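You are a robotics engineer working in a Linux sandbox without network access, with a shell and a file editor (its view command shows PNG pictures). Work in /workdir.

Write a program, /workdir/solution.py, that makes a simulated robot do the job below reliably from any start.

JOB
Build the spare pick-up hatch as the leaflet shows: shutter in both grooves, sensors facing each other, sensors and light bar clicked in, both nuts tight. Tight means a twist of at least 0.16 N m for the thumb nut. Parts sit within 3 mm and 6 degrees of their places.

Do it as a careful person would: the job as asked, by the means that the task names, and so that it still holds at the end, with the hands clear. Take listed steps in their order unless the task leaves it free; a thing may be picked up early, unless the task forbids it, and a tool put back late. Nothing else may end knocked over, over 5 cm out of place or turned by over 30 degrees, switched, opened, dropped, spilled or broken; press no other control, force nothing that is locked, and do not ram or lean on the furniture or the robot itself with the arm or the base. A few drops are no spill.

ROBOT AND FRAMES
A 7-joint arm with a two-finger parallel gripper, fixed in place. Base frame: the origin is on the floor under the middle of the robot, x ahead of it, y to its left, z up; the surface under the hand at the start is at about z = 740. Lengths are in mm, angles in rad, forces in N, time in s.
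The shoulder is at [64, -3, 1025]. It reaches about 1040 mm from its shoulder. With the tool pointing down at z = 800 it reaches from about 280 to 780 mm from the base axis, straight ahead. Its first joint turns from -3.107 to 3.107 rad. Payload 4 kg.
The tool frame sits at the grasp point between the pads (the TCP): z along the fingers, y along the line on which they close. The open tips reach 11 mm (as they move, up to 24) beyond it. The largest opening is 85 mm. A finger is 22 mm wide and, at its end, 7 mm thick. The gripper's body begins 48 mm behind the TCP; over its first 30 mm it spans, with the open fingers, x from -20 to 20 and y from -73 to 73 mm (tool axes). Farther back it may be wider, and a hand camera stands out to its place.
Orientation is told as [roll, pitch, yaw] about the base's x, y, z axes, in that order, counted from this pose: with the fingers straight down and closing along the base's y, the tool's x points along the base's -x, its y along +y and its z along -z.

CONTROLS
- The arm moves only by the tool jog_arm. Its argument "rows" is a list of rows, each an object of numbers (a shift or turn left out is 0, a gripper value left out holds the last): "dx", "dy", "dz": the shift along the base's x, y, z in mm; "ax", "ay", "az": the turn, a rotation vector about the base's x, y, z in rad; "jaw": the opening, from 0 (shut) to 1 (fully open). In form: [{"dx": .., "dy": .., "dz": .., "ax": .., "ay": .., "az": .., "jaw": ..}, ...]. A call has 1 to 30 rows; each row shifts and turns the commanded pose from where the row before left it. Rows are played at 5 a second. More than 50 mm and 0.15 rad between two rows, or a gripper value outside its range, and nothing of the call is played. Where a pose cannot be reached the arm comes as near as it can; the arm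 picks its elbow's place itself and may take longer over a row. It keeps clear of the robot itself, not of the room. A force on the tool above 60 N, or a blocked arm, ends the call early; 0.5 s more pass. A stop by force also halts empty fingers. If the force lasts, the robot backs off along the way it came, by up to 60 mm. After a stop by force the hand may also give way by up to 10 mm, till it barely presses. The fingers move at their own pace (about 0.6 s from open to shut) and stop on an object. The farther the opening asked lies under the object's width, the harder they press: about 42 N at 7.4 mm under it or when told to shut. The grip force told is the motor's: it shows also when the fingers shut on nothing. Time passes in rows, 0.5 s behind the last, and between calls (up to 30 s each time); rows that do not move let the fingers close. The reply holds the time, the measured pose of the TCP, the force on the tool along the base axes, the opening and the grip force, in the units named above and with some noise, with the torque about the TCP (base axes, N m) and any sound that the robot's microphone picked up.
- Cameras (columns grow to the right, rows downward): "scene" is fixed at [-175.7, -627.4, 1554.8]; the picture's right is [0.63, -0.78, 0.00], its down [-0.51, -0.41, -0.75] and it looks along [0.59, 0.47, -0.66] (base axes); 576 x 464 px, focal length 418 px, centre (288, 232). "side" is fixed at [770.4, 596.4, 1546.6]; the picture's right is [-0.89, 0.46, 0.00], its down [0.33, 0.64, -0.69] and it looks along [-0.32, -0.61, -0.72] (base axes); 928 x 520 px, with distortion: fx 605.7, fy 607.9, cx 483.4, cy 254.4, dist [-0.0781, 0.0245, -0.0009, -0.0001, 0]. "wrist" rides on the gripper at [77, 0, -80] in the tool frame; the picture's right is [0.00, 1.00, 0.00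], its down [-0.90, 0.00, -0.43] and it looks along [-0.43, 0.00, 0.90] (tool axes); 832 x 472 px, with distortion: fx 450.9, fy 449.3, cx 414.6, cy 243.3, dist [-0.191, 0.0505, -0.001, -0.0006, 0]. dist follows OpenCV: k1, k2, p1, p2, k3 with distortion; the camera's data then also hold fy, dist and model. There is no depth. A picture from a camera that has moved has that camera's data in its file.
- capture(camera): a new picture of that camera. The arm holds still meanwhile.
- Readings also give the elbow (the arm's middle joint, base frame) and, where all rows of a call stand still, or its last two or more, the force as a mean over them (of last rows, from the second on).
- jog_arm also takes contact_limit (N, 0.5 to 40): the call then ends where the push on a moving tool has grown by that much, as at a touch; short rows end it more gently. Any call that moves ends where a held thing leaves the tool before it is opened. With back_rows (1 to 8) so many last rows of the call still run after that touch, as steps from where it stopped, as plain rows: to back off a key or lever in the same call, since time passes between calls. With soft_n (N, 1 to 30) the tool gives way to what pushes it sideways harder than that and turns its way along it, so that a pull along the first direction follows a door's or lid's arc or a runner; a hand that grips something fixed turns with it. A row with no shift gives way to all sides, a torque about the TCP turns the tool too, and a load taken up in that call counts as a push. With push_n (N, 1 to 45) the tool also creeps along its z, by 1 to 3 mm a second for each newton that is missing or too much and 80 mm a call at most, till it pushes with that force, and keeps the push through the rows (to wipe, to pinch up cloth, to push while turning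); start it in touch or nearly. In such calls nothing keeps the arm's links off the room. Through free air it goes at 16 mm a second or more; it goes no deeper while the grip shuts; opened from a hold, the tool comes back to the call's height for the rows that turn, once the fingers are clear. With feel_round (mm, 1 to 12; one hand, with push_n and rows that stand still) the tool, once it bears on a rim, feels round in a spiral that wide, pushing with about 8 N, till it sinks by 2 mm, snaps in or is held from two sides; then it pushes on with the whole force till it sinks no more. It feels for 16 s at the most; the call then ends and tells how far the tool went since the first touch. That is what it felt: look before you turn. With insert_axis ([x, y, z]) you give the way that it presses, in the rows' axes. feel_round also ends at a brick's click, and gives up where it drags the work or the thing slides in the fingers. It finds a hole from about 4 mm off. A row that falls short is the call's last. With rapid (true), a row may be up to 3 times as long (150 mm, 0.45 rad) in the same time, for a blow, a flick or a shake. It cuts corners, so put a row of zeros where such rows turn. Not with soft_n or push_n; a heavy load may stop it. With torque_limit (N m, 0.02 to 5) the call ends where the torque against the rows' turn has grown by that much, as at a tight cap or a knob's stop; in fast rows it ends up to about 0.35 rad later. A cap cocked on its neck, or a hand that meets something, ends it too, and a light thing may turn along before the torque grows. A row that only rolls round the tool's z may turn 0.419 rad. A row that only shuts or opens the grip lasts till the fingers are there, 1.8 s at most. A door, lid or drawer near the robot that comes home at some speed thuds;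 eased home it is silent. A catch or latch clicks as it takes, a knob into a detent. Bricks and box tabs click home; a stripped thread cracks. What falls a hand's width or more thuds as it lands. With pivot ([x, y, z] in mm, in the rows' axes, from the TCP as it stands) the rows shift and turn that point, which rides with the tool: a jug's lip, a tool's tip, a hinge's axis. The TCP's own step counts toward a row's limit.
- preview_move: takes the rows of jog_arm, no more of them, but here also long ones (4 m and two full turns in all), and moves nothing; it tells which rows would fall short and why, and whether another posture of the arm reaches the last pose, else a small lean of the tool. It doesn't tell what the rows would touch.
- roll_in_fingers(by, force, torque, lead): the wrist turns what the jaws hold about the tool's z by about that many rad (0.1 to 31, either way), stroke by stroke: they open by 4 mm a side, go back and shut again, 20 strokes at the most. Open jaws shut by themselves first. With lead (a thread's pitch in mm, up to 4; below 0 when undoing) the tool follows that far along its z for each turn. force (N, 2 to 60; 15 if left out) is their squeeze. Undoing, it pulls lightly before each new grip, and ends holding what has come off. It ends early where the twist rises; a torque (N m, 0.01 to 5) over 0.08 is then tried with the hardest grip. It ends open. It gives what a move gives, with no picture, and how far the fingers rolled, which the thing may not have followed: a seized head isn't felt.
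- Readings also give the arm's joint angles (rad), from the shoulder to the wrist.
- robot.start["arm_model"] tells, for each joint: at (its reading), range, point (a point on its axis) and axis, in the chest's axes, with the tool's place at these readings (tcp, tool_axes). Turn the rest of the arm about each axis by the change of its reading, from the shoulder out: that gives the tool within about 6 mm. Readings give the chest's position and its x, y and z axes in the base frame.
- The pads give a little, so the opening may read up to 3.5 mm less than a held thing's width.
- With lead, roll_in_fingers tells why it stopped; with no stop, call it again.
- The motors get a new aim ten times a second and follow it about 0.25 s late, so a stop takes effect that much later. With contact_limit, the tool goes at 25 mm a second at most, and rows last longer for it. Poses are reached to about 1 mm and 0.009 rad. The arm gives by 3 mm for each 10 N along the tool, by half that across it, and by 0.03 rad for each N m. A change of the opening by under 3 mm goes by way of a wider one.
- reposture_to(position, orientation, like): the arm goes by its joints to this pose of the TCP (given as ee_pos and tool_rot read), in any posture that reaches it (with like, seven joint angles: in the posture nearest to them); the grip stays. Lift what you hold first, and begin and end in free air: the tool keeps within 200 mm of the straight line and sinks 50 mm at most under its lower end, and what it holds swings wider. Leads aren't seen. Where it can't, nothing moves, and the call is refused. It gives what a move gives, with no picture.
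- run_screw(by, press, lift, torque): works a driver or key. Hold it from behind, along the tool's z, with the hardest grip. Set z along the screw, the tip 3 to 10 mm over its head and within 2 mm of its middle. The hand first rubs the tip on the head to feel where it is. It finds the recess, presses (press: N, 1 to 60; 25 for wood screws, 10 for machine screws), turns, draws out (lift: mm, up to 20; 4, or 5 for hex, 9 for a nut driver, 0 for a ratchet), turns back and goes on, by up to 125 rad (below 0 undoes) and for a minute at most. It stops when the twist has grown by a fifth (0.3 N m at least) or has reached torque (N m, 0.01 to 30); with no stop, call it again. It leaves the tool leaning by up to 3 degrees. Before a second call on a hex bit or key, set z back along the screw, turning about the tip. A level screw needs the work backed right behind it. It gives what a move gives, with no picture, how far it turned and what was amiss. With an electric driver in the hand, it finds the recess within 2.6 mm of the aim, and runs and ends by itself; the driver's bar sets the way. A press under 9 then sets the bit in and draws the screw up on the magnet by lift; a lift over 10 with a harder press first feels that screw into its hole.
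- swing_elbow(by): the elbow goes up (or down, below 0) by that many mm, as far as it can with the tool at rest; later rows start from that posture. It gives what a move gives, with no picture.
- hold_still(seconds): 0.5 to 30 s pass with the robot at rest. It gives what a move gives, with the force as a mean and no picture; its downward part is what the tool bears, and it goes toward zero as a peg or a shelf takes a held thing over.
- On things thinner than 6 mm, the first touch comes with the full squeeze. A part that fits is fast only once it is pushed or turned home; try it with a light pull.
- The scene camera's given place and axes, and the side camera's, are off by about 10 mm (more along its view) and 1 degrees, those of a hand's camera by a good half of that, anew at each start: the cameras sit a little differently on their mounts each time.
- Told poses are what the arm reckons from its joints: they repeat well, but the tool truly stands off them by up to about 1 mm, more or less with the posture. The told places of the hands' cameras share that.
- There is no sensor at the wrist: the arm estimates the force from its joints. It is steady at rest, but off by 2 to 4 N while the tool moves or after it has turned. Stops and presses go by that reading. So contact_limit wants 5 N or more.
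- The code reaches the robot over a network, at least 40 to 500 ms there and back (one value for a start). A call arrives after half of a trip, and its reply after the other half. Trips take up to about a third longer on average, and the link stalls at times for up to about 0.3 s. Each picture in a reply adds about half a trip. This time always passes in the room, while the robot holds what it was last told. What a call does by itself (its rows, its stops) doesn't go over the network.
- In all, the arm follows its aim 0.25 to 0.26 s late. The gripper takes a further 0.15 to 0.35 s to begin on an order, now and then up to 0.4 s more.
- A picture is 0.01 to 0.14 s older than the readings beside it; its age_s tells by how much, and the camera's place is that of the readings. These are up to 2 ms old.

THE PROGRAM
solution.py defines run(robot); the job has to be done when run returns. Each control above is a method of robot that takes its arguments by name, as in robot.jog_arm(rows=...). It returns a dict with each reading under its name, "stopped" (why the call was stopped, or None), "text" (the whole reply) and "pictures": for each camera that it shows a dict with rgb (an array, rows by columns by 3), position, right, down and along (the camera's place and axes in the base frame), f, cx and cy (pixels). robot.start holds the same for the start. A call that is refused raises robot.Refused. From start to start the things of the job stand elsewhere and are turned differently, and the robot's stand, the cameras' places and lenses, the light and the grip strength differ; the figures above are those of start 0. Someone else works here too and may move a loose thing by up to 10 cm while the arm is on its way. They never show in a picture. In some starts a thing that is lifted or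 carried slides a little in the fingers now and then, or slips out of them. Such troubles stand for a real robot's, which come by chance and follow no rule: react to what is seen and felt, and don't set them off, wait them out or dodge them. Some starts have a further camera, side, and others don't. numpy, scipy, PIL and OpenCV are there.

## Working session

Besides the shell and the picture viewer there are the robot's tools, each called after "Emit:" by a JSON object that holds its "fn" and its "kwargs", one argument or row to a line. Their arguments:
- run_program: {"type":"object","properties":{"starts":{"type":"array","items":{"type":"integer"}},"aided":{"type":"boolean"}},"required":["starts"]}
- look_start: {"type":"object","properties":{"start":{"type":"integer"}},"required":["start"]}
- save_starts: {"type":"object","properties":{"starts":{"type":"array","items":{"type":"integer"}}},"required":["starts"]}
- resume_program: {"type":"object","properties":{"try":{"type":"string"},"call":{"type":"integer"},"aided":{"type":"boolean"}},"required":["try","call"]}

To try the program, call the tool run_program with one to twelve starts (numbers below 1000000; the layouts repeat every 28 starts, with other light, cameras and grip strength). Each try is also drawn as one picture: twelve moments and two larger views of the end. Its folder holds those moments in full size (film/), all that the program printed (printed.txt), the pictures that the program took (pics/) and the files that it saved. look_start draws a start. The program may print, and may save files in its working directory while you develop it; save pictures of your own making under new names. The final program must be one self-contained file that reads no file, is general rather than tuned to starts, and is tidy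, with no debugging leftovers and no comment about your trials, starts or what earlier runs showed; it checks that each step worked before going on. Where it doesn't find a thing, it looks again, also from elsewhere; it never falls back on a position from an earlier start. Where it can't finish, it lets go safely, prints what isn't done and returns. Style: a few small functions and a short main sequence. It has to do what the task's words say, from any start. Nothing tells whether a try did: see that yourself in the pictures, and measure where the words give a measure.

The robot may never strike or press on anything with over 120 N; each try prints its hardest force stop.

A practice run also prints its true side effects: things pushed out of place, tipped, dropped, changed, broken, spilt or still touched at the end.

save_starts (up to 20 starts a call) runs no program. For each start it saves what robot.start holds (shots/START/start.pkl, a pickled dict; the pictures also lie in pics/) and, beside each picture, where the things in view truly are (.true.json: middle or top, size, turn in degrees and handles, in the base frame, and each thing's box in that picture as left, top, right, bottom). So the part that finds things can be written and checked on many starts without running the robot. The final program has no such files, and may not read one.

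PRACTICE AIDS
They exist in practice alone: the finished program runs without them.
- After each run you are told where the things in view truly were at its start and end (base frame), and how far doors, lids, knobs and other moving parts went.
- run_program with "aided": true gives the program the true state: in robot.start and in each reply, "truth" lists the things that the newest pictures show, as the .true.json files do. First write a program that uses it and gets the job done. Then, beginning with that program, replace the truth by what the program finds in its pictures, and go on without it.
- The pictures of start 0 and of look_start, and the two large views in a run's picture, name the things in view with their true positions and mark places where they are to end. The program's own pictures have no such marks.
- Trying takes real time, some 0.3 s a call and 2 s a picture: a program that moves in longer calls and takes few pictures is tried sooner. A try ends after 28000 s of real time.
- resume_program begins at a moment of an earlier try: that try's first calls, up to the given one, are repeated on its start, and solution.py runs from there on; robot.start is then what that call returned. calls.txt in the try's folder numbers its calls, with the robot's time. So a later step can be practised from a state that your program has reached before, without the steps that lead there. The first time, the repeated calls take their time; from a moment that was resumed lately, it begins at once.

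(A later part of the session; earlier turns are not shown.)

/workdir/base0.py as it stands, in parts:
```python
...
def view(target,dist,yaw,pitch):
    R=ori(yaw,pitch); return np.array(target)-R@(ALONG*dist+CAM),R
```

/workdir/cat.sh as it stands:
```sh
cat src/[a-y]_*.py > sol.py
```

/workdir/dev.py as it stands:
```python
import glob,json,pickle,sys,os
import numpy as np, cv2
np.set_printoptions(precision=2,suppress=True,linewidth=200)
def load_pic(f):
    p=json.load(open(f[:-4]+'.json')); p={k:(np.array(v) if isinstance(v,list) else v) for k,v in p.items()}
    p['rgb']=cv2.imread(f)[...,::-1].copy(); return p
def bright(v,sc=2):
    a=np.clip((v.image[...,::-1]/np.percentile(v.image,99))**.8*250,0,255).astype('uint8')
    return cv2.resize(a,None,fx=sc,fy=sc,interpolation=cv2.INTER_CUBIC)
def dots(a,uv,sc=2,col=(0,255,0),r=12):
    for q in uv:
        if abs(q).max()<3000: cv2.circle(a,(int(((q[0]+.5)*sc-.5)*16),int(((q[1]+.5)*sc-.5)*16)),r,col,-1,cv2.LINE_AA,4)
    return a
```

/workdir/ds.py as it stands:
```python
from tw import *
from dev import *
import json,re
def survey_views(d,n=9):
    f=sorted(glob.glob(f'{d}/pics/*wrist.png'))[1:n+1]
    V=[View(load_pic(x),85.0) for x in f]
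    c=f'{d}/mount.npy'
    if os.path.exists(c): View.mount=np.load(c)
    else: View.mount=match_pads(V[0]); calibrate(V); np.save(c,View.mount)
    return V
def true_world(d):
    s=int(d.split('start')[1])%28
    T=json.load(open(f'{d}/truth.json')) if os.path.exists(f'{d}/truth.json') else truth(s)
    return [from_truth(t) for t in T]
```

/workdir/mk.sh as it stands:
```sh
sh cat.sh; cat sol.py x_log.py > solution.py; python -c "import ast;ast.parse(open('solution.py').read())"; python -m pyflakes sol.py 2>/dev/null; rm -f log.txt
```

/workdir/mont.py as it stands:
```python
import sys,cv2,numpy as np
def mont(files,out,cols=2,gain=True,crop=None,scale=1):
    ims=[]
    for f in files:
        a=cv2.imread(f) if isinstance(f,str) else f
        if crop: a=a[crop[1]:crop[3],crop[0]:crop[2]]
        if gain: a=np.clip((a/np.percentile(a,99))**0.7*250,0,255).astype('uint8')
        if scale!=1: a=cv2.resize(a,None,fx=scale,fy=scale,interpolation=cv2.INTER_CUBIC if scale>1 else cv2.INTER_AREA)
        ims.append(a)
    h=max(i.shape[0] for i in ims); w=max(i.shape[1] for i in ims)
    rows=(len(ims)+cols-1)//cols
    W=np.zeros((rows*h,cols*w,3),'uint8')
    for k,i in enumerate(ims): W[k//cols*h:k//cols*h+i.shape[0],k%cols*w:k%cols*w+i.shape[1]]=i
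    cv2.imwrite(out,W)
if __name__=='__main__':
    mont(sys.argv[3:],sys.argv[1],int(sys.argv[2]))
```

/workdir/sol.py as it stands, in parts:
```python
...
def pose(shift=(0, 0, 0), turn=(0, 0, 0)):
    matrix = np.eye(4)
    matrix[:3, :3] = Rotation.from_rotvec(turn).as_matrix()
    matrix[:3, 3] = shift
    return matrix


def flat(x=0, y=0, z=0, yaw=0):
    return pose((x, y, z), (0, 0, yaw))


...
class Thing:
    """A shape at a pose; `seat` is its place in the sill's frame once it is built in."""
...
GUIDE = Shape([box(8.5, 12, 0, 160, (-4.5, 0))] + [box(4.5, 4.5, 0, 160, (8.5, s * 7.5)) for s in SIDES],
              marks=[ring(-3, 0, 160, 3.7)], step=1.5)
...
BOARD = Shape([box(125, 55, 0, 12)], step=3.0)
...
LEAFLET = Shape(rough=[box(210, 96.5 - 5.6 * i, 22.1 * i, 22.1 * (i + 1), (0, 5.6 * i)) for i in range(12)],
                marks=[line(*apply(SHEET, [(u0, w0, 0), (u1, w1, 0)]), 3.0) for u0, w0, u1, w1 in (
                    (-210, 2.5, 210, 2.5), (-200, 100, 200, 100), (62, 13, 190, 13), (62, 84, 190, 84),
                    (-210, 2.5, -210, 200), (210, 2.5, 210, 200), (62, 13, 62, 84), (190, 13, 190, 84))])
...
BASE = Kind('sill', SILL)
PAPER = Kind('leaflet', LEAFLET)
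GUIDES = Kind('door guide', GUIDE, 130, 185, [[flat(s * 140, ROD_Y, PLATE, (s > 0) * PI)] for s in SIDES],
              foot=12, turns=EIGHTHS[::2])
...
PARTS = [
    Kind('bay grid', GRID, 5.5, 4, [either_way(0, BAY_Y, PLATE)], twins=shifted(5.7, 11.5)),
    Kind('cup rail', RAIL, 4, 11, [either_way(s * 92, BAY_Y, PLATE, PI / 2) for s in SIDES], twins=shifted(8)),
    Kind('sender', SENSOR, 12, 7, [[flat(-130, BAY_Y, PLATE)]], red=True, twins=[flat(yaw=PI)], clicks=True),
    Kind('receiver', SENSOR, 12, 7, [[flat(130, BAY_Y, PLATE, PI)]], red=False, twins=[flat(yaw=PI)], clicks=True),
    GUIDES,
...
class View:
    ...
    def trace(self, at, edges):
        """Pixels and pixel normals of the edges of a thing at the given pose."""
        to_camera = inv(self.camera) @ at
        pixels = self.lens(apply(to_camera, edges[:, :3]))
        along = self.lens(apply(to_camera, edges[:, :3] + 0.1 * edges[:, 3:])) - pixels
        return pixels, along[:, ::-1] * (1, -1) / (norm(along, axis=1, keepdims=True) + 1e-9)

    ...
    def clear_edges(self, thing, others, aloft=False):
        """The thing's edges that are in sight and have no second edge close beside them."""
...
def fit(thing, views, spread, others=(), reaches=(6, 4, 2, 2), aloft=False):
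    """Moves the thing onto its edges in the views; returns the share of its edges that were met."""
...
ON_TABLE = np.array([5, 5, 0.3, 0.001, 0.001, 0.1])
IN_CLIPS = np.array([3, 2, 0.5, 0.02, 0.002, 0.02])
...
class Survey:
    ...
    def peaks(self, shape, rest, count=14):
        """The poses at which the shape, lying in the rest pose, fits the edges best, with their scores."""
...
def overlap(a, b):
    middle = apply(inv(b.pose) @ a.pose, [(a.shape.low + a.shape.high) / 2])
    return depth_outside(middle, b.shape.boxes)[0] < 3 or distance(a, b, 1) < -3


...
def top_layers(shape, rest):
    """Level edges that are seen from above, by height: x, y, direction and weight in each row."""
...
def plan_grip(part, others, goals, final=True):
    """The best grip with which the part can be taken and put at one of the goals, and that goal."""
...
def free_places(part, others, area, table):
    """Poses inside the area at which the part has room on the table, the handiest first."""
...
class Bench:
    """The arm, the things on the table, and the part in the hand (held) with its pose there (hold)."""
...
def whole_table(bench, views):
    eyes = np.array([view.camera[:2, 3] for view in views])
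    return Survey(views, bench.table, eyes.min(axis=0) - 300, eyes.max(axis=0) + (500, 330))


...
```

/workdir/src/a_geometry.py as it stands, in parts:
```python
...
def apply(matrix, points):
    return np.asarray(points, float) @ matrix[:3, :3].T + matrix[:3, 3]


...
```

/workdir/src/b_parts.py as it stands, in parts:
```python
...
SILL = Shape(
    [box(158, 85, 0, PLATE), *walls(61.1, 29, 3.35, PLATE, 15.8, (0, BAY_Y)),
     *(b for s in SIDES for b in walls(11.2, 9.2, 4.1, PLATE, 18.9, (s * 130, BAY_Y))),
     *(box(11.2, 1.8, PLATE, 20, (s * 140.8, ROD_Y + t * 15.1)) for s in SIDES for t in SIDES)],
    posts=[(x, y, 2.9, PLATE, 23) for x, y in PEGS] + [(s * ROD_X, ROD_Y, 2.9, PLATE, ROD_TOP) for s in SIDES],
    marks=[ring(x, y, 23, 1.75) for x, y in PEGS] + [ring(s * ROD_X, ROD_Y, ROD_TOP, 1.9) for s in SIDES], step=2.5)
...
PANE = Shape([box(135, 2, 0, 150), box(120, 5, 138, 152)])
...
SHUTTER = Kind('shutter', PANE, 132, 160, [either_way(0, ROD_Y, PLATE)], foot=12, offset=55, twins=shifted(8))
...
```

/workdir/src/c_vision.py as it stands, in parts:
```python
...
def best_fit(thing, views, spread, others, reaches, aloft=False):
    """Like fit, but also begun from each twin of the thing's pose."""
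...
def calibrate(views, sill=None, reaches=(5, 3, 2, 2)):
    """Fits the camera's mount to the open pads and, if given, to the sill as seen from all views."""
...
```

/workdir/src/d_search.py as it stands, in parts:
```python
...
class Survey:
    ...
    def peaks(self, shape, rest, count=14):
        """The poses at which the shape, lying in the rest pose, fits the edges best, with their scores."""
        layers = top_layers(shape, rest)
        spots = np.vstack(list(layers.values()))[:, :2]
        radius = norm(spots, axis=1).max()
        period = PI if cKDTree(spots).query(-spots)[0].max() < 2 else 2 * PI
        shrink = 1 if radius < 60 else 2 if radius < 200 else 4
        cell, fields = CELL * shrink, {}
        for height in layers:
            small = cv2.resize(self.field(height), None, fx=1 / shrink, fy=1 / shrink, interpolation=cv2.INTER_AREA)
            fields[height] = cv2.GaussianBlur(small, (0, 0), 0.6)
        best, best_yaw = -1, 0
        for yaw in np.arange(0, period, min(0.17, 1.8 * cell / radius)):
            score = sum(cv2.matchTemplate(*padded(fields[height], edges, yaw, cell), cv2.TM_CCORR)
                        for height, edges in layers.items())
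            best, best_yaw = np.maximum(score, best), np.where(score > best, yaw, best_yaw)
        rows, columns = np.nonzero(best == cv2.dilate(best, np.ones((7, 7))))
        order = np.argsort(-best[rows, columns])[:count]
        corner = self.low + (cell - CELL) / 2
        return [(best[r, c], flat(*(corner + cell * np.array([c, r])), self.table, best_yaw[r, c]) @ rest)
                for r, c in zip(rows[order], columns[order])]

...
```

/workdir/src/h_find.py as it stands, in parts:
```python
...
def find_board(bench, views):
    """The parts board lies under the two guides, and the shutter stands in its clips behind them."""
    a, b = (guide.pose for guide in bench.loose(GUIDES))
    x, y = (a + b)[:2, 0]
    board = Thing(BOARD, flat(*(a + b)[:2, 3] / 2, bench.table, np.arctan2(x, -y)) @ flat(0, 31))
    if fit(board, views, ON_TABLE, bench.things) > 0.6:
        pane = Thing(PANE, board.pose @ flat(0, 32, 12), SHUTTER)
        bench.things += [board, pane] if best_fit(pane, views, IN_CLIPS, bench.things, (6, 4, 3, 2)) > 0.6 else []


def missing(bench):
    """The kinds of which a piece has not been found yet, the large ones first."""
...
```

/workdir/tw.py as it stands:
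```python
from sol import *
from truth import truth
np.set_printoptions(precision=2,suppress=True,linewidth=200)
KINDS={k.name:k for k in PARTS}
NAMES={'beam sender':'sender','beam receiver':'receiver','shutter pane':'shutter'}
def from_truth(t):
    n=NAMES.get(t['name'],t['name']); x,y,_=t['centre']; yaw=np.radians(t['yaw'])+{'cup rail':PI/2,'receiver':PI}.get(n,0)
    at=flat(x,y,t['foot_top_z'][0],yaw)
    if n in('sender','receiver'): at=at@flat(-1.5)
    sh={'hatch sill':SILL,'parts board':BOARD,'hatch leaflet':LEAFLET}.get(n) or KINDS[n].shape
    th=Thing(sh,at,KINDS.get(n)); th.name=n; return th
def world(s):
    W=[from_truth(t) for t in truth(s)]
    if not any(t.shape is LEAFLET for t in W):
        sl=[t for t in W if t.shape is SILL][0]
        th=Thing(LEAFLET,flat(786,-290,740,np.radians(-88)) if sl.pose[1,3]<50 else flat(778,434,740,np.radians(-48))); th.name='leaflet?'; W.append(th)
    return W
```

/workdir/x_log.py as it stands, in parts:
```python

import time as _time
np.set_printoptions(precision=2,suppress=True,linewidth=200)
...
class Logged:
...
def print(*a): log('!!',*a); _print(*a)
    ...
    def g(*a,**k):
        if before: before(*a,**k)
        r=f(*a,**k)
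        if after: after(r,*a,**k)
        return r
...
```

```bash
cd /workdir; cat > t9.py <<'E'
from ds import *
import sol
from mont import mont
K={k.name:k for k in PARTS+[BASE,PAPER]}
def found(d): return [Thing(K[n].shape if n in K else BOARD,p,K.get(n)) for n,p in pickle.load(open(f'{d}/found.pkl','rb'))]
if __name__=='__main__':
    d='runs/012_start10'; V=survey_views(d); T=found(d); G=[t for t in T if t.kind is GUIDES]
    a,b=(g.pose for g in G); x,y=(a+b)[:2,0]
    board=Thing(BOARD,flat(*(a+b)[:2,3]/2,740,np.arctan2(x,-y))@flat(0,31))
    print([np.degrees(np.arctan2(t.pose[1,0],t.pose[0,0])) for t in G+[board]],board.pose[:3,3],[t.pose[:3,3] for t in G])
    print(fit(board,V,ON_TABLE,T),board.pose[:3,3],np.degrees(np.arctan2(board.pose[1,0],board.pose[0,0])))
    print([(t.name,t.pose[:3,3],np.degrees(np.arctan2(t.pose[1,0],t.pose[0,0]))) for t in true_world(d) if t.shape in (BOARD,GUIDE)])
    d='runs/012_start1'; V=survey_views(d); T=found(d); L=[t for t in true_world(d) if t.shape is LEAFLET][0]
    b=Bench.__new__(Bench); b.table=740.1; S=whole_table(b,V)
    print(L.pose[:3,3])
    for sc,at in S.peaks(LEAFLET,flat())[:5]:
        th=Thing(LEAFLET,at); print(sc,at[:3,3],fit(th,V,ON_TABLE,T[:1],(5,3,2)),th.pose[:3,3])
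    ims=[]
    for v in V[2:8]:
        a=bright(v,1); dots(a,v.trace(L.pose,v.clear_edges(L,[]))[0],1); ims.append(a)
    mont(ims,'v/a.png',2,gain=False)
E
python t9.py
```

```text
[np.float64(-125.50437610875669), np.float64(-145.466989344029), np.float64(-45.4856838307748)] [256.69 634.94 740.  ] [array([203.41, 644.56, 752.18]), array([265.75, 581.85, 752.01])]
0.6314514831863794 [255.47 634.37 739.94] -45.255730108183194
[('door guide', array([205., 645., 752.]), np.float64(-125.00000000000001)), ('door guide', array([267., 582., 752.]), np.float64(-145.0)), ('parts board', array([258., 635., 740.]), np.float64(-45.00000000000001))]
[751. 421. 740.]
0.4145391 [ 611.63 -290.16  740.1 ] 0.39466920255678495 [ 609.86 -290.6   740.09]
0.39259383 [809.63  69.84 740.1 ] 0.4080690531772141 [809.67  67.94 740.05]
0.3760996 [749.63 423.84 740.1 ] 0.9200899317559486 [752.41 420.99 740.18]
0.36612752 [611.63 291.84 740.1 ] 0.41515060570404644 [613.95 290.67 740.1 ]
0.3542348 [ 809.63 -128.16  740.1 ] 0.2538582500211034 [ 809.92 -127.37  740.1 ]
```

View /workdir/v/a.png

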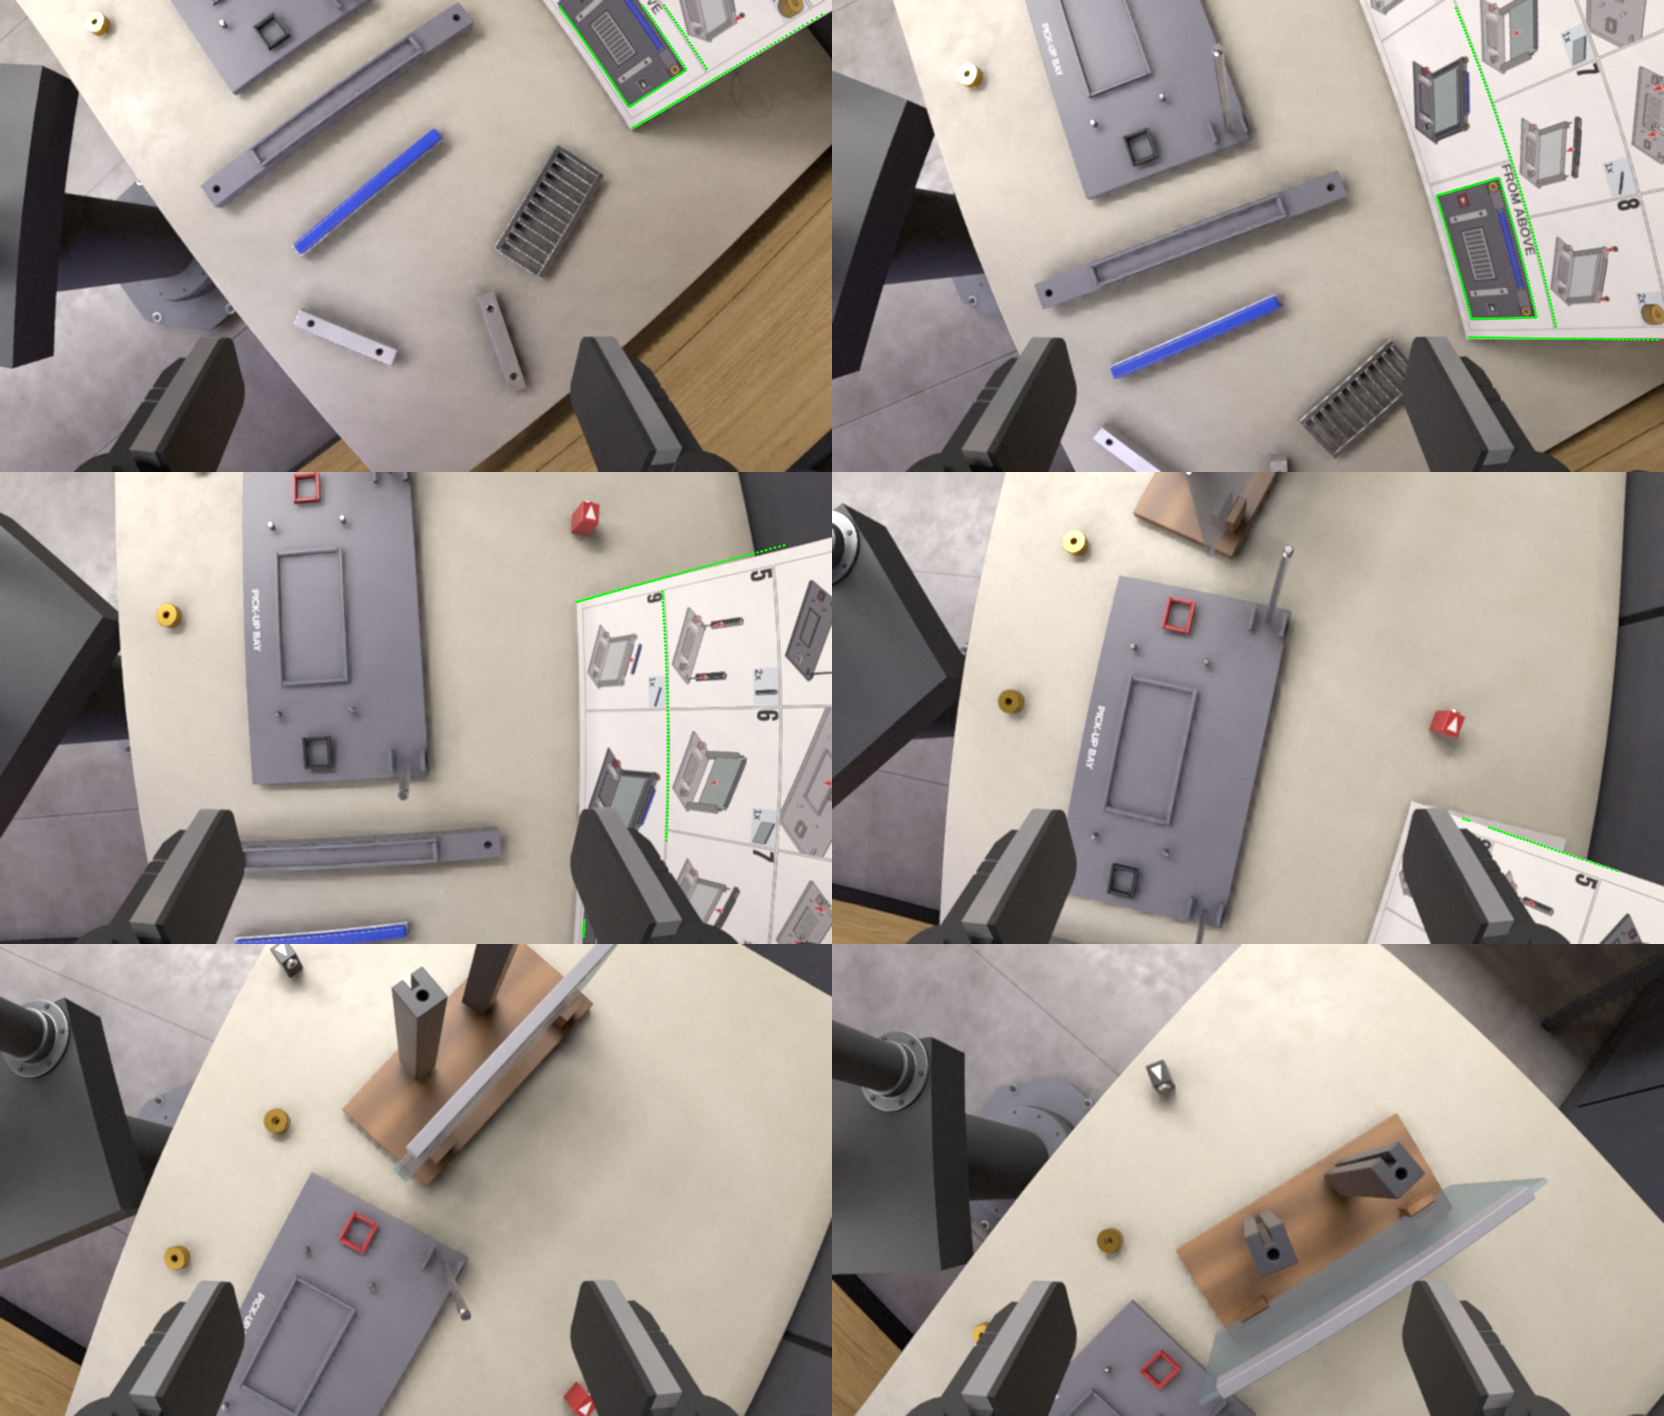

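```bash
cd /workdir; python - <<'E'
def sub(f,a,b):
    s=open(f).read(); assert s.count(a)==1,(f,a,s.count(a)); open(f,'w').write(s.replace(a,b))
sub('src/h_find.py','''    if fit(board, views, ON_TABLE, bench.things) > 0.6:
        pane = Thing(PANE, board.pose @ flat(0, 32, 12), SHUTTER)
        bench.things += [board, pane] if best_fit(pane, views, IN_CLIPS, bench.things, (6, 4, 3, 2)) > 0.6 else []
''','''    pane = Thing(PANE, board.pose @ flat(0, 32, 12), SHUTTER)
    supports = fit(board, views, ON_TABLE, bench.things + [pane]), fit(pane, views, IN_CLIPS, bench.things)
    if min(supports) > 0.5:
        bench.things += [board, pane]
''')
E
cat > t10.py <<'E'
from t9 import *
d='runs/012_start1'; V=survey_views(d); T=found(d); L=[t for t in true_world(d) if t.shape is LEAFLET][0]
sill=T[0]; calibrate(sorted(V, key=lambda view: norm((view.camera - sill.pose)[:2, 3]))[:3], sill)
b=Bench.__new__(Bench); b.table=740.1; S=whole_table(b,V)
print(L.pose[:3,3],{h:len(v) for h,v in top_layers(LEAFLET,flat()).items()})
for sc,at in S.peaks(LEAFLET,flat(),20):
    th=Thing(LEAFLET,at); print(sc,at[:3,3],overlap(th,sill),fit(th,V,ON_TABLE,T[:1],(5,3,2)),th.pose[:3,3])
E
sh mk.sh; python t10.py
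```

```text
[751. 421. 740.] {np.float64(3.0): 140, np.float64(12.0): 43, np.float64(75.0): 43, np.float64(90.0): 133}
0.4137479 [ 623.55 -278.07  740.1 ] False 0.4382141720908323 [ 621.37 -279.05  740.09]
0.38950667 [809.55  69.93 740.1 ] False 0.41654188500392 [809.64  67.7  740.05]
0.37521276 [749.55 423.93 740.1 ] False 0.5257673852393323 [749.39 424.7  740.16]
0.36654484 [611.55 291.93 740.1 ] True 0.430700392218015 [614.14 290.72 740.1 ]
0.35437232 [ 809.55 -128.07  740.1 ] False 0.24095163271164044 [ 809.95 -127.35  740.1 ]
0.33270136 [419.55 195.93 740.1 ] True 0.21847207476113228 [419.47 196.   740.25]
0.3145129 [635.55 129.93 740.1 ] False 0.20285253238308174 [635.01 130.16 740.08]
0.31023124 [629.55 183.93 740.1 ] False 0.24354345529569332 [630.93 184.99 740.01]
0.29539895 [ 719.55 -332.07  740.1 ] False 0.23706899456234973 [ 718.89 -332.34  740.09]
0.2908781 [ 869.55 -212.07  740.1 ] False 0.21127153045981148 [ 870.05 -212.02  740.11]
0.28667232 [ 605.55 -158.07  740.1 ] False 0.16796529509795635 [ 604.92 -157.71  740.09]
0.2721408 [ 809.55 -236.07  740.1 ] False 0.23413759354613412 [ 809.29 -236.51  740.1 ]
0.2685016 [473.55 519.93 740.1 ] False 0.16260335553993463 [470.46 518.69 740.11]
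0.2646214 [425.55  81.93 740.1 ] True 0.21063746215008922 [426.95  81.79 740.13]
0.2613496 [959.55 -62.07 740.1 ] False 0.25926709864208 [959.78 -61.79 740.08]
0.25985914 [ 917.55 -110.07  740.1 ] False 0.25472940641762215 [ 916.77 -109.58  740.1 ]
0.25695127 [401.55 111.93 740.1 ] True 0.17842135757665117 [401.07 111.27 740.11]
0.24576913 [ 743.55 -416.07  740.1 ] False 0.18496895454372903 [ 740.45 -415.06  740.09]
0.24384664 [-12.45 699.93 740.1 ] False 0.2440686132138083 [-12.03 699.46 740.11]
0.23954506 [419.55 507.93 740.1 ] True 0.25112418422958177 [418.76 507.83 740.11]
```

```bash
cd /workdir; python - <<'E'
def sub(f,a,b):
    s=open(f).read(); assert s.count(a)==1,(f,a,s.count(a)); open(f,'w').write(s.replace(a,b))
sub('src/d_search.py','shrink = 1 if radius < 60 else 2 if radius < 200 else 4','shrink = 1 if radius < 60 else 2')
E
sh mk.sh; export OMP_NUM_THREADS=1; (python t8.py runs/012_start{1,10} > o1.txt 2>&1 &  python t8.py runs/012_start{12,24}  > o2.txt 2>&1; wait); cat o1.txt o2.txt
cat > t2.py <<'E'
from tw import *
import time
for s in map(int,sys.argv[1:]):
    W=world(s); out=[]; sill=[t for t in W if t.shape is SILL][0]; t0=time.time()
    area=Delaunay([apply(thing.pose, corner)[:2] for thing in W for corner in product(*zip(thing.shape.low, thing.shape.high))])
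    for k in KINDS.values():
        for seats in k.seats:
            p=[t for t in W if t.kind is k and t.seat is None][0]; o=[t for t in W if t is not p]; goals=[sill.pose@x for x in seats]
            g,goal=plan_grip(p,o,goals)
            if g is None:
                t1=time.time()
                places=list(islice((t.pose for t in islice(free_places(p,o,area,740),300) if plan_grip(t,o,goals)[0]),30))
                g,place=plan_grip(p,o,places,False)
                out.append(f'{k.name}:fetch({len(places)},{time.time()-t1:.0f}s,'+(f'{norm((place-p.pose)[:2,3]):.0f}mm,{g.approach[:3,2].round(2)})' if g else 'NONE)')); goal=goals[0]
            p.pose,p.seat=goal,1
    print(s,f'{time.time()-t0:.0f}s',*out,flush=True)
E
sed -i 's/^import time/import time,sys/' t2.py
```

```text
runs/012_start1 70s 740.1 sill:1.8 leaflet:1.0 bar:1.2 guide:0.9 guide:1.2 board:1.5 shutter:1.2 grid:4.4!!(-177) bar:1.2 rail:1.9 rail:1.3 sender:0.9 receiver:1.1 nut:0.9 nut:0.6
runs/012_start10 65s 739.9 sill:1.8 leaflet:1.4 bar:2.1 guide:1.7 guide:1.3 board:2.8 shutter:1.5 grid:2.7 bar:1.9 rail:0.9 rail:2.2 sender:1.6 receiver:1.4 nut:1.6 nut:1.7
runs/012_start12 64s 740.7 sill:1.5 leaflet:999.0 bar:1.3 guide:1.6 guide:1.2 board:1.7 shutter:1.0 grid:1.4 bar:2.1 rail:1.6 rail:1.5 sender:1.3 receiver:0.9 nut:1.1 nut:1.6
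runs/012_start24 63s 740.7 sill:1.9 leaflet:999.0 bar:1.8 guide:2.4 guide:2.2 board:999.0 shutter:4.3!!(0) grid:1.6 bar:1.2 rail:1.6 rail:2.2 sender:2.5 receiver:1.8 nut:2.7 nut:3.0
```

Emit:
{"fn": "run_program", "kwargs": {
  "starts": [0,13,5,16]
}}

```text
start 0: the program ran to its end; ended at 186 s after 114 calls; force stops 0; side effects: hatch eye0 is still touched; picture: runs/013_start0/film.png
truly, at the start (base frame, mm): hatch sill middle [601.0, -87.0, 839.0], turned 7.0 degrees; door guide middle [529.0, 255.0, 832.0], turned -180.0 degrees; cup rail middle [620.0, -514.0, 747.0], turned -156.0 degrees; door guide middle [514.0, 167.0, 832.0], turned 160.0 degrees; cup rail middle [499.0, -506.0, 747.0], turned -165.0 degrees; bay grid middle [386.0, -466.0, 746.0], turned 36.0 degrees; shutter pane middle [584.0, 200.0, 828.0], turned -100.0 degrees; head bar middle [505.0, -323.0, 751.0], turned -1.0 degrees; beam sender middle [277.0, 78.0, 756.0], turned -63.0 degrees; beam receiver middle [316.0, 207.0, 756.0], turned -104.0 degrees; thumb nut middle [335.0, -91.0, 746.0], turned 136.0 degrees; thumb nut middle [407.0, 180.0, 746.0], turned 57.0 degrees; light bar middle [423.0, -251.0, 748.0], turned -161.0 degrees; parts board middle [552.0, 206.0, 761.0], turned -100.0 degrees
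truly, at the end (base frame, mm): hatch sill middle [601.0, -87.0, 839.0], turned 7.0 degrees; door guide middle [529.0, 255.0, 832.0], turned -180.0 degrees; cup rail middle [512.0, -116.0, 760.0], turned -173.0 degrees; door guide middle [514.0, 167.0, 832.0], turned 160.0 degrees; cup rail middle [695.0, -94.0, 760.0], turned -174.0 degrees; bay grid middle [603.0, -105.0, 759.0], turned 7.0 degrees; shutter pane middle [584.0, 200.0, 828.0], turned -100.0 degrees; head bar middle [505.0, -323.0, 751.0], turned -1.0 degrees; beam sender middle [460.0, -122.0, 776.0], turned 7.0 degrees; beam receiver middle [316.0, 207.0, 756.0], turned -104.0 degrees; thumb nut middle [335.0, -91.0, 746.0], turned 136.0 degrees; thumb nut middle [407.0, 180.0, 746.0], turned 57.0 degrees; light bar middle [423.0, -251.0, 748.0], turned -161.0 degrees; parts board middle [552.0, 206.0, 761.0], turned -100.0 degrees
sender: it does not go into its place
rt, seats)
  File "solution.py", line 1167, in g
    r=f(*a,**k)
  File "solution.py", line 1096, in build_in
    insert(bench, seat)
    ~~~~~~^^^^^^^^^^^^^
  File "solution.py", line 1066, in insert
    raise Failed('it does not go into its place')
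<run_path>.Failed: it does not go into its place

start 13: the program ran to its end; ended at 359 s after 185 calls; force stops 0; side effects: hatch eye1 is still touched; picture: runs/013_start13/film.png
truly, at the start (base frame, mm): hatch sill middle [449.0, -68.0, 839.0], turned -89.0 degrees; door guide middle [422.0, 284.0, 832.0], turned -162.0 degrees; cup rail middle [571.0, -404.0, 747.0], turned 87.0 degrees; door guide middle [435.0, 196.0, 832.0], turned 178.0 degrees; cup rail middle [624.0, -499.0, 747.0], turned 16.0 degrees; bay grid middle [356.0, -431.0, 746.0], turned 124.0 degrees; shutter pane middle [492.0, 249.0, 828.0], turned -82.0 degrees; head bar middle [427.0, -321.0, 751.0], turned -178.0 degrees; beam sender middle [655.0, 186.0, 756.0], turned -88.0 degrees; beam receiver middle [284.0, 181.0, 756.0], turned -69.0 degrees; thumb nut middle [321.0, 264.0, 746.0], turned 32.0 degrees; thumb nut middle [308.0, 90.0, 746.0], turned 175.0 degrees; light bar middle [626.0, -5.0, 748.0], turned -122.0 degrees; hatch leaflet middle [792.0, -333.0, 873.0], turned -88.0 degrees
truly, at the end (base frame, mm): hatch sill middle [452.0, -67.0, 839.0], turned -87.0 degrees; door guide middle [422.0, 284.0, 832.0], turned -162.0 degrees; cup rail middle [430.0, 24.0, 760.0], turned 93.0 degrees; door guide middle [435.0, 196.0, 832.0], turned 178.0 degrees; cup rail middle [439.0, -160.0, 760.0], turned 92.0 degrees; bay grid middle [435.0, -67.0, 759.0], turned 93.0 degrees; shutter pane middle [492.0, 249.0, 828.0], turned -82.0 degrees; head bar middle [427.0, -321.0, 751.0], turned -178.0 degrees; beam sender middle [428.0, 60.0, 769.0], turned -87.0 degrees; beam receiver middle [433.0, -198.0, 777.0], turned 33.0 degrees; thumb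 nut middle [321.0, 264.0, 746.0], turned 32.0 degrees; thumb nut middle [308.0, 90.0, 746.0], turned 175.0 degrees; light bar middle [626.0, -5.0, 748.0], turned -122.0 degrees; hatch leaflet middle [792.0, -333.0, 873.0], turned -88.0 degrees; parts board middle [459.0, 245.0, 761.0], turned -82.0 degrees
receiver: it has not clicked in
receiver: the arm did not get where it was sent
^^^^^^^^^
  File "solution.py", line 703, in move
    self.glide(straight(self.aim, goal, pace))
    ~~~~~~~~~~^^^^^^^^^^^^^^^^^^^^^^^^^^^^^^^^
  File "solution.py", line 699, in glide
    raise Failed('the arm did not get where it was sent')
<run_path>.Failed: the arm did not get where it was sent

start 5: the program ran to its end; ended at 232 s after 110 calls; force stops 0; side effects: hatch eye1 is still touched; picture: runs/013_start5/film.png
truly, at the start (base frame, mm): hatch sill middle [396.0, 383.0, 839.0], turned 26.0 degrees; door guide middle [146.0, 698.0, 832.0], turned -123.0 degrees; cup rail middle [542.0, 88.0, 747.0], turned 57.0 degrees; door guide middle [211.0, 637.0, 832.0], turned -143.0 degrees; cup rail middle [728.0, 191.0, 747.0], turned -49.0 degrees; bay grid middle [867.0, 193.0, 746.0], turned 51.0 degrees; shutter pane middle [223.0, 714.0, 828.0], turned -43.0 degrees; head bar middle [530.0, 202.0, 751.0], turned 43.0 degrees; beam sender middle [301.0, 560.0, 756.0], turned 72.0 degrees; beam receiver middle [137.0, 408.0, 756.0], turned 143.0 degrees; thumb nut middle [210.0, 504.0, 746.0], turned -110.0 degrees; thumb nut middle [174.0, 435.0, 746.0], turned -117.0 degrees; light bar middle [620.0, 209.0, 748.0], turned 36.0 degrees
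truly, at the end (base frame, mm): hatch sill middle [378.0, 381.0, 839.0], turned 30.0 degrees; door guide middle [146.0, 698.0, 832.0], turned -123.0 degrees; cup rail middle [307.0, 320.0, 760.0], turned 29.0 degrees; door guide middle [211.0, 637.0, 832.0], turned -143.0 degrees; cup rail middle [466.0, 412.0, 760.0], turned -150.0 degrees; bay grid middle [387.0, 366.0, 759.0], turned 30.0 degrees; shutter pane middle [223.0, 714.0, 828.0], turned -43.0 degrees; head bar middle [530.0, 202.0, 751.0], turned 43.0 degrees; beam sender middle [276.0, 301.0, 769.0], turned 30.0 degrees; beam receiver middle [521.0, 424.0, 779.0], turned -105.0 degrees; thumb nut middle [210.0, 504.0, 746.0], turned -110.0 degrees; thumb nut middle [174.0, 435.0, 746.0], turned -117.0 degrees; light bar middle [620.0, 209.0, 748.0], turned 36.0 degrees; hatch leaflet middle [752.0, 487.0, 873.0], turned -52.0 degrees; parts board middle [200.0, 690.0, 761.0], turned -43.0 degrees
receiver: the arm did not get where it was sent
^^^^^^^^^
  File "solution.py", line 703, in move
    self.glide(straight(self.aim, goal, pace))
    ~~~~~~~~~~^^^^^^^^^^^^^^^^^^^^^^^^^^^^^^^^
  File "solution.py", line 699, in glide
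    raise Failed('the arm did not get where it was sent')
<run_path>.Failed: the arm did not get where it was sent

start 16: the program ran to its end; ended at 332 s after 177 calls; force stops 0; side effects: hatch guide0 is still touched; picture: runs/013_start16/film.png
truly, at the start (base frame, mm): hatch sill middle [579.0, -71.0, 839.0], turned -6.0 degrees; door guide middle [592.0, 307.0, 832.0], turned -155.0 degrees; cup rail middle [417.0, -216.0, 747.0], turned 82.0 degrees; door guide middle [616.0, 221.0, 832.0], turned -175.0 degrees; cup rail middle [720.0, -419.0, 747.0], turned 0.0 degrees; bay grid middle [425.0, -455.0, 746.0], turned 107.0 degrees; shutter pane middle [666.0, 280.0, 828.0], turned -75.0 degrees; head bar middle [537.0, -271.0, 751.0], turned 2.0 degrees; beam sender middle [791.0, 47.0, 756.0], turned -48.0 degrees; beam receiver middle [372.0, -7.0, 756.0], turned 79.0 degrees; thumb nut middle [488.0, 101.0, 746.0], turned 75.0 degrees; thumb nut middle [437.0, 133.0, 746.0], turned 16.0 degrees; light bar middle [612.0, -413.0, 748.0], turned 91.0 degrees
truly, at the end (base frame, mm): hatch sill middle [579.0, -71.0, 839.0], turned -6.0 degrees; door guide middle [718.0, -20.0, 1021.0], turned 176.0 degrees; cup rail middle [486.0, -78.0, 760.0], turned -6.0 degrees; door guide middle [447.0, 9.0, 833.0], turned -6.0 degrees; cup rail middle [669.0, -98.0, 760.0], turned 173.0 degrees; bay grid middle [578.0, -89.0, 759.0], turned 174.0 degrees; shutter pane middle [666.0, 280.0, 828.0], turned -75.0 degrees; head bar middle [537.0, -271.0, 751.0], turned 2.0 degrees; beam sender middle [450.0, -75.0, 769.0], turned -6.0 degrees; beam receiver middle [705.0, -102.0, 769.0], turned -7.0 degrees; thumb nut middle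 [488.0, 101.0, 746.0], turned 75.0 degrees; thumb nut middle [437.0, 133.0, 746.0], turned 16.0 degrees; light bar middle [612.0, -413.0, 748.0], turned 91.0 degrees; hatch leaflet middle [899.0, -268.0, 873.0], turned -88.0 degrees
door guide: it does not go into its place
rt, seats)
  File "solution.py", line 1167, in g
    r=f(*a,**k)
  File "solution.py", line 1096, in build_in
    insert(bench, seat)
    ~~~~~~^^^^^^^^^^^^^
  File "solution.py", line 1066, in insert
    raise Failed('it does not go into its place')
<run_path>.Failed: it does not go into its place
```

```bash
cd /workdir; ls runs/013_start0; cut -c1-190 runs/013_start0/log.txt | grep -v '^  File\|^    [a-z~^]' | head -120
```

```text
calls.txt
film
film.png
log.txt
pics
printed.txt
solution.py
things [('sill', 601, -88, 7), ('leaflet', 792, -442, -94), ('head bar', 505, -324, 179), ('door guide', 514, 166, 160), ('door guide', 529, 254, -179), ('board', 552, 204, -100), ('shutter'
== bay grid [ 389.9 -463.6  741.    -0.     0.   611.7] call 21 t 28.2
  take w 56.0 80.0 tool [ 0.   0.  25.5] axis [ 0.  0. -1.] wrist [571.25   0.85   1.56]
  #25 fit bay grid  0.95 [-5.3 -0.8 -0.  -0.1 -0.  10.2]
  #30 fit bay grid held 0.81 [ 0.2 -0.1 -0.6 -0.6  6.8 -4.1]
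  #32 fit bay grid held 0.90 [-0.   0.1  0.2 -0.1 -5.7 -0. ]
  #32 fit sill  0.84 [-0.5  0.3 -0.  -0.   0.1 -0.3]
   #34 jog_ 8 {'contact_limit': 8} 86.2 [602.1, -105.1, 779.1] F [-0.6, 1.0, -2.2] T [-0.25, -0.2, -0.06] gap 56.0 41.2 stopped in row 8: touch
  #35 fit bay grid held 0.85 [ 0.1 -0.   0.1 -0.2 -0.8  0.1]
  lower to -3: 1.2 [ 0.4 -0.   1.1  2.2  1.3  0.8] F [-0.6, 1.0, -2.2]
  #38 fit sill  0.72 [ 1.5 -0.2  0.1  0.   0.2  1.2]
  #38 fit bay grid  0.93 [-0.4  0.1  1.6 -1.3 -6.8  0.1] in sill [ -0.4 -17.9  13.6  -1.3  -6.8   0.1]
== cup rail [ 620.4 -515.   740.7    0.1    0.  1989.5] call 38 t 89.7
  take w 16.0 40.0 tool [ 3.3 -0.  30.2] axis [-0.17  0.   -0.98] wrist [710.95   1.19  -0.47]
  #41 fit cup rail  0.98 [ 0.7 -0.4 -0.   0.   0.1 -0.2]
  #46 fit cup rail held 0.95 [-0.6 -0.   0.9 -0.1 11.1  1.7]
  #48 fit cup rail held 0.90 [-0.2  0.1  0.2 -0.1  1.5 -1. ]
  #48 fit sill  0.80 [-0.4 -0.5 -0.1  0.2 -0.1 -4.3]
   #50 jog_ 13 {'contact_limit': 8} 111.5 [511.9, -111.7, 784.0] F [-1.4, 0.0, 1.9] T [0.12, -0.2, -0.01] gap 15.9 41.9 stopped in row 13: touch
  #51 fit cup rail held 0.92 [-0.   0.   0.1  0.   1.6 -0.4]
  lower to -3: 2.3 [-0.3  0.   1.9  2.1  9.  -5.9] F [-1.4, 0.0, 1.9]
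  #54 fit sill  0.81 [-0.3  0.6 -0.3  0.1 -0.1  2.1]
  #54 fit cup rail  0.98 [-0.3 -0.4  1.2  4.9  5.  -0.4] in sill [ -91.6  -18.3   13.2   -0.     7.8 1570.4]
== cup rail [ 500.  -507.1  740.7    0.1    0.  1835.3] call 54 t 114.5
  take w 16.0 40.0 tool [ 0.   0.  28.6] axis [ 0.  0. -1.] wrist [673.5    1.17  -0.45]
  #57 fit cup rail  1.01 [ 0.1 -0.2  0.  -0.   0.  -0.4]
  #62 fit cup rail held 0.89 [-0.4  0.   0.7 -0.3 17.9  1.7]
  #64 fit cup rail held 0.91 [-0.2  0.  -0.1  0.2 -7.3  0.6]
  #64 fit sill  0.88 [ 0.2  0.4  0.3  0.3 -0.1 -1.2]
   #66 jog_ 13 {'contact_limit': 8} 136.6 [694.9, -94.3, 783.1] F [-1.2, 1.1, 0.3] T [-0.32, -0.14, -0.07] gap 15.9 41.8 stopped in row 13: touch
  #67 fit cup rail held 0.87 [-0.6  0.   0.8 -0.3 10.4 -0.5]
  lower to -3: 3.2 [-1.2 -0.3  2.4 -0.3 15.8 -2.7] F [-1.2, 1.1, 0.3]
  #70 fit sill  0.91 [-0.  -0.6  0.1  0.3  0.3  3.6]
  #70 fit cup rail  0.99 [-0.  -0.2  1.5 -2.7  9.3 -6.5] in sill [  92.2  -18.    13.5   -9.4    5.2 1564.3]
== sender [  277.1    78.7   740.3    -0.     -0.1 -1086.7] call 70 t 139.7
  take w 18.0 42.0 tool [ 3.8  0.  38.6] axis [-0.26  0.   -0.97] wrist [261.52   0.35  -0.38]
  #73 fit sender  1.01 [-0.6  0.4  0.1 -0.  -0.  -8. ]
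  #78 fit sender held 1.00 [  0.6  -0.    0.2  -0.2 -12.4  -0. ]
  #81 fit sender held 0.87 [ -0.2   0.   -0.4   0.  -19.    0. ]
  #81 fit sill  0.82 [-0.3 -0.2  0.2 -0.3  0.3 -1.2]
  #83 fit sender held 0.92 [-0.4 -0.  -0.5 -0.1 -8.3 -0.1]
  #83 fit sill  0.87 [ 0.7  0.5  0.2 -0.   0.5  3.1]
   #85 jog_ 10 {'contact_limit': 8} 165.6 [479.4, -119.8, 798.2] F [-1.8, -1.0, 2.3] T [0.13, -0.29, -0.08] gap 18.0 41.7 stopped in row 7: touch
  #86 fit sender held 0.81 [ 1.5 -0.1  0.8 -0.8 -4.2 -0.6]
  lower to -3: 6.8 [ 1.2 -0.   6.7 -1.1  3.  -3. ] F [-1.8, -1.0, 2.3]
  #88 fit sender held 0.94 [-1.2  0.  -0.5 -0.8  5.7 -0.2]
  #88 fit sill  0.85 [-0.2 -0.6 -0.1 -0.1  0.1 -1.2]
   #90 jog_ 10 {'contact_limit': 8} 170.2 [477.6, -120.1, 792.3] F [-1.4, -0.3, 2.3] T [0.03, -0.27, -0.03] gap 18.0 42.0 heard: snap stopped in row 10: touch
  #91 fit sender held 0.59 [  9.9   0.    5.2  -0.  -48.    0. ]
  lower to -3: 5.9 [  9.1   0.2   5.2  -0.2 -64.9   3.3] F [-1.4, -0.3, 2.3]
   #92 jog_ 2  171.3 [471.6, -121.9, 800.0] F [1.0, 0.5, -0.2] T [-0.05, 0.1, -0.06] gap 18.0 41.9 heard: pop
  #93 fit sender held 0.54 [  3.3   0.1   1.4   0.1 -35.1   0.2]
  #93 fit sill  0.82 [ 0.2  0.6 -0.  -0.1  0.1  1.2]
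  #95 fit sender held 0.56 [ 2.   0.1  0.8  0.1 -7.1  0.1]
  #95 fit sill  0.84 [-0.1 -0.2  0.1 -0.2  0.3 -0.7]
   #97 jog_ 11 {'contact_limit': 8} 174.8 [467.7, -120.6, 798.7] F [1.7, -1.5, 0.6] T [0.18, 0.04, -0.06] gap 18.0 42.2 stopped in row 4: touch
  #98 fit sender held 0.54 [ 0.6 -0.   0.3  0.3 -6.1  0.1]
  lower to -3: 13.6 [ 1.2  0.2 13.5  1.9  1.7 -2.3] F [1.7, -1.5, 0.6]
  #100 fit sender held 0.56 [-0.1  0.  -0.   0.2  4.5  0. ]
  #100 fit sill  0.84 [-0.1  0.1 -0.1 -0.2  0.   1.1]
   #102 jog_ 11 {'contact_limit': 8} 178.0 [465.4, -121.5, 798.8] F [1.2, 1.3, 4.0] T [0.04, -0.06, -0.02] gap 18.0 41.7 stopped in row 4: touch
  #103 fit sender held 0.50 [ 1.1 -0.   0.5 -0.1 -8.4 -0. ]
  lower to -3: 14.2 [ 0.4  1.1 14.1 -1.1 -8.1 -2.7] F [1.2, 1.3, 4.0]
  #105 fit sender held 0.54 [-0.8  0.  -0.3  0.1  1.3  0.1]
  #105 fit sill  0.79 [ 0.1 -0.1 -0.2 -0.1 -0.1  0.5]
   #107 jog_ 11 {'contact_limit': 8} 181.4 [467.5, -122.3, 798.7] F [-1.3, 0.6, 1.7] T [0.03, -0.22, 0.04] gap 18.0 41.6 stopped in row 5: touch
  #108 fit sender held 0.56 [ 0.2 -0.   0.1 -0.   1.9 -0.1]
  lower to -3: 14.1 [-0.2 -0.8 14.  -4.  10.1  1.2] F [-1.3, 0.6, 1.7]
  #110 fit sender held 0.53 [ 1.   0.   0.4  0.  -6.6  0. ]
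  #110 fit sill  0.85 [ 0.   0.3  0.1 -0.1  0.2  0.6]
   #112 jog_ 11 {'contact_limit': 8} 184.7 [465.6, -121.9, 798.9] F [1.9, 0.1, 2.5] T [0.0, 0.03, -0.05] gap 18.0 42.0 stopped in row 4: touch
  #113 fit sender held 0.49 [ 0.4  0.   0.2 -0.  -1.1  0. ]
  lower to -3: 14.7 [ 1.8 -0.1 14.6 -0.  -7.7  0.9] F [1.9, 0.1, 2.5]
!! sender: it does not go into its place
Traceback (most recent call last):
<run_path>.Failed: it does not go into its place

wall 408 sim 185.6 cpu 73 calls 114 pics 40
```

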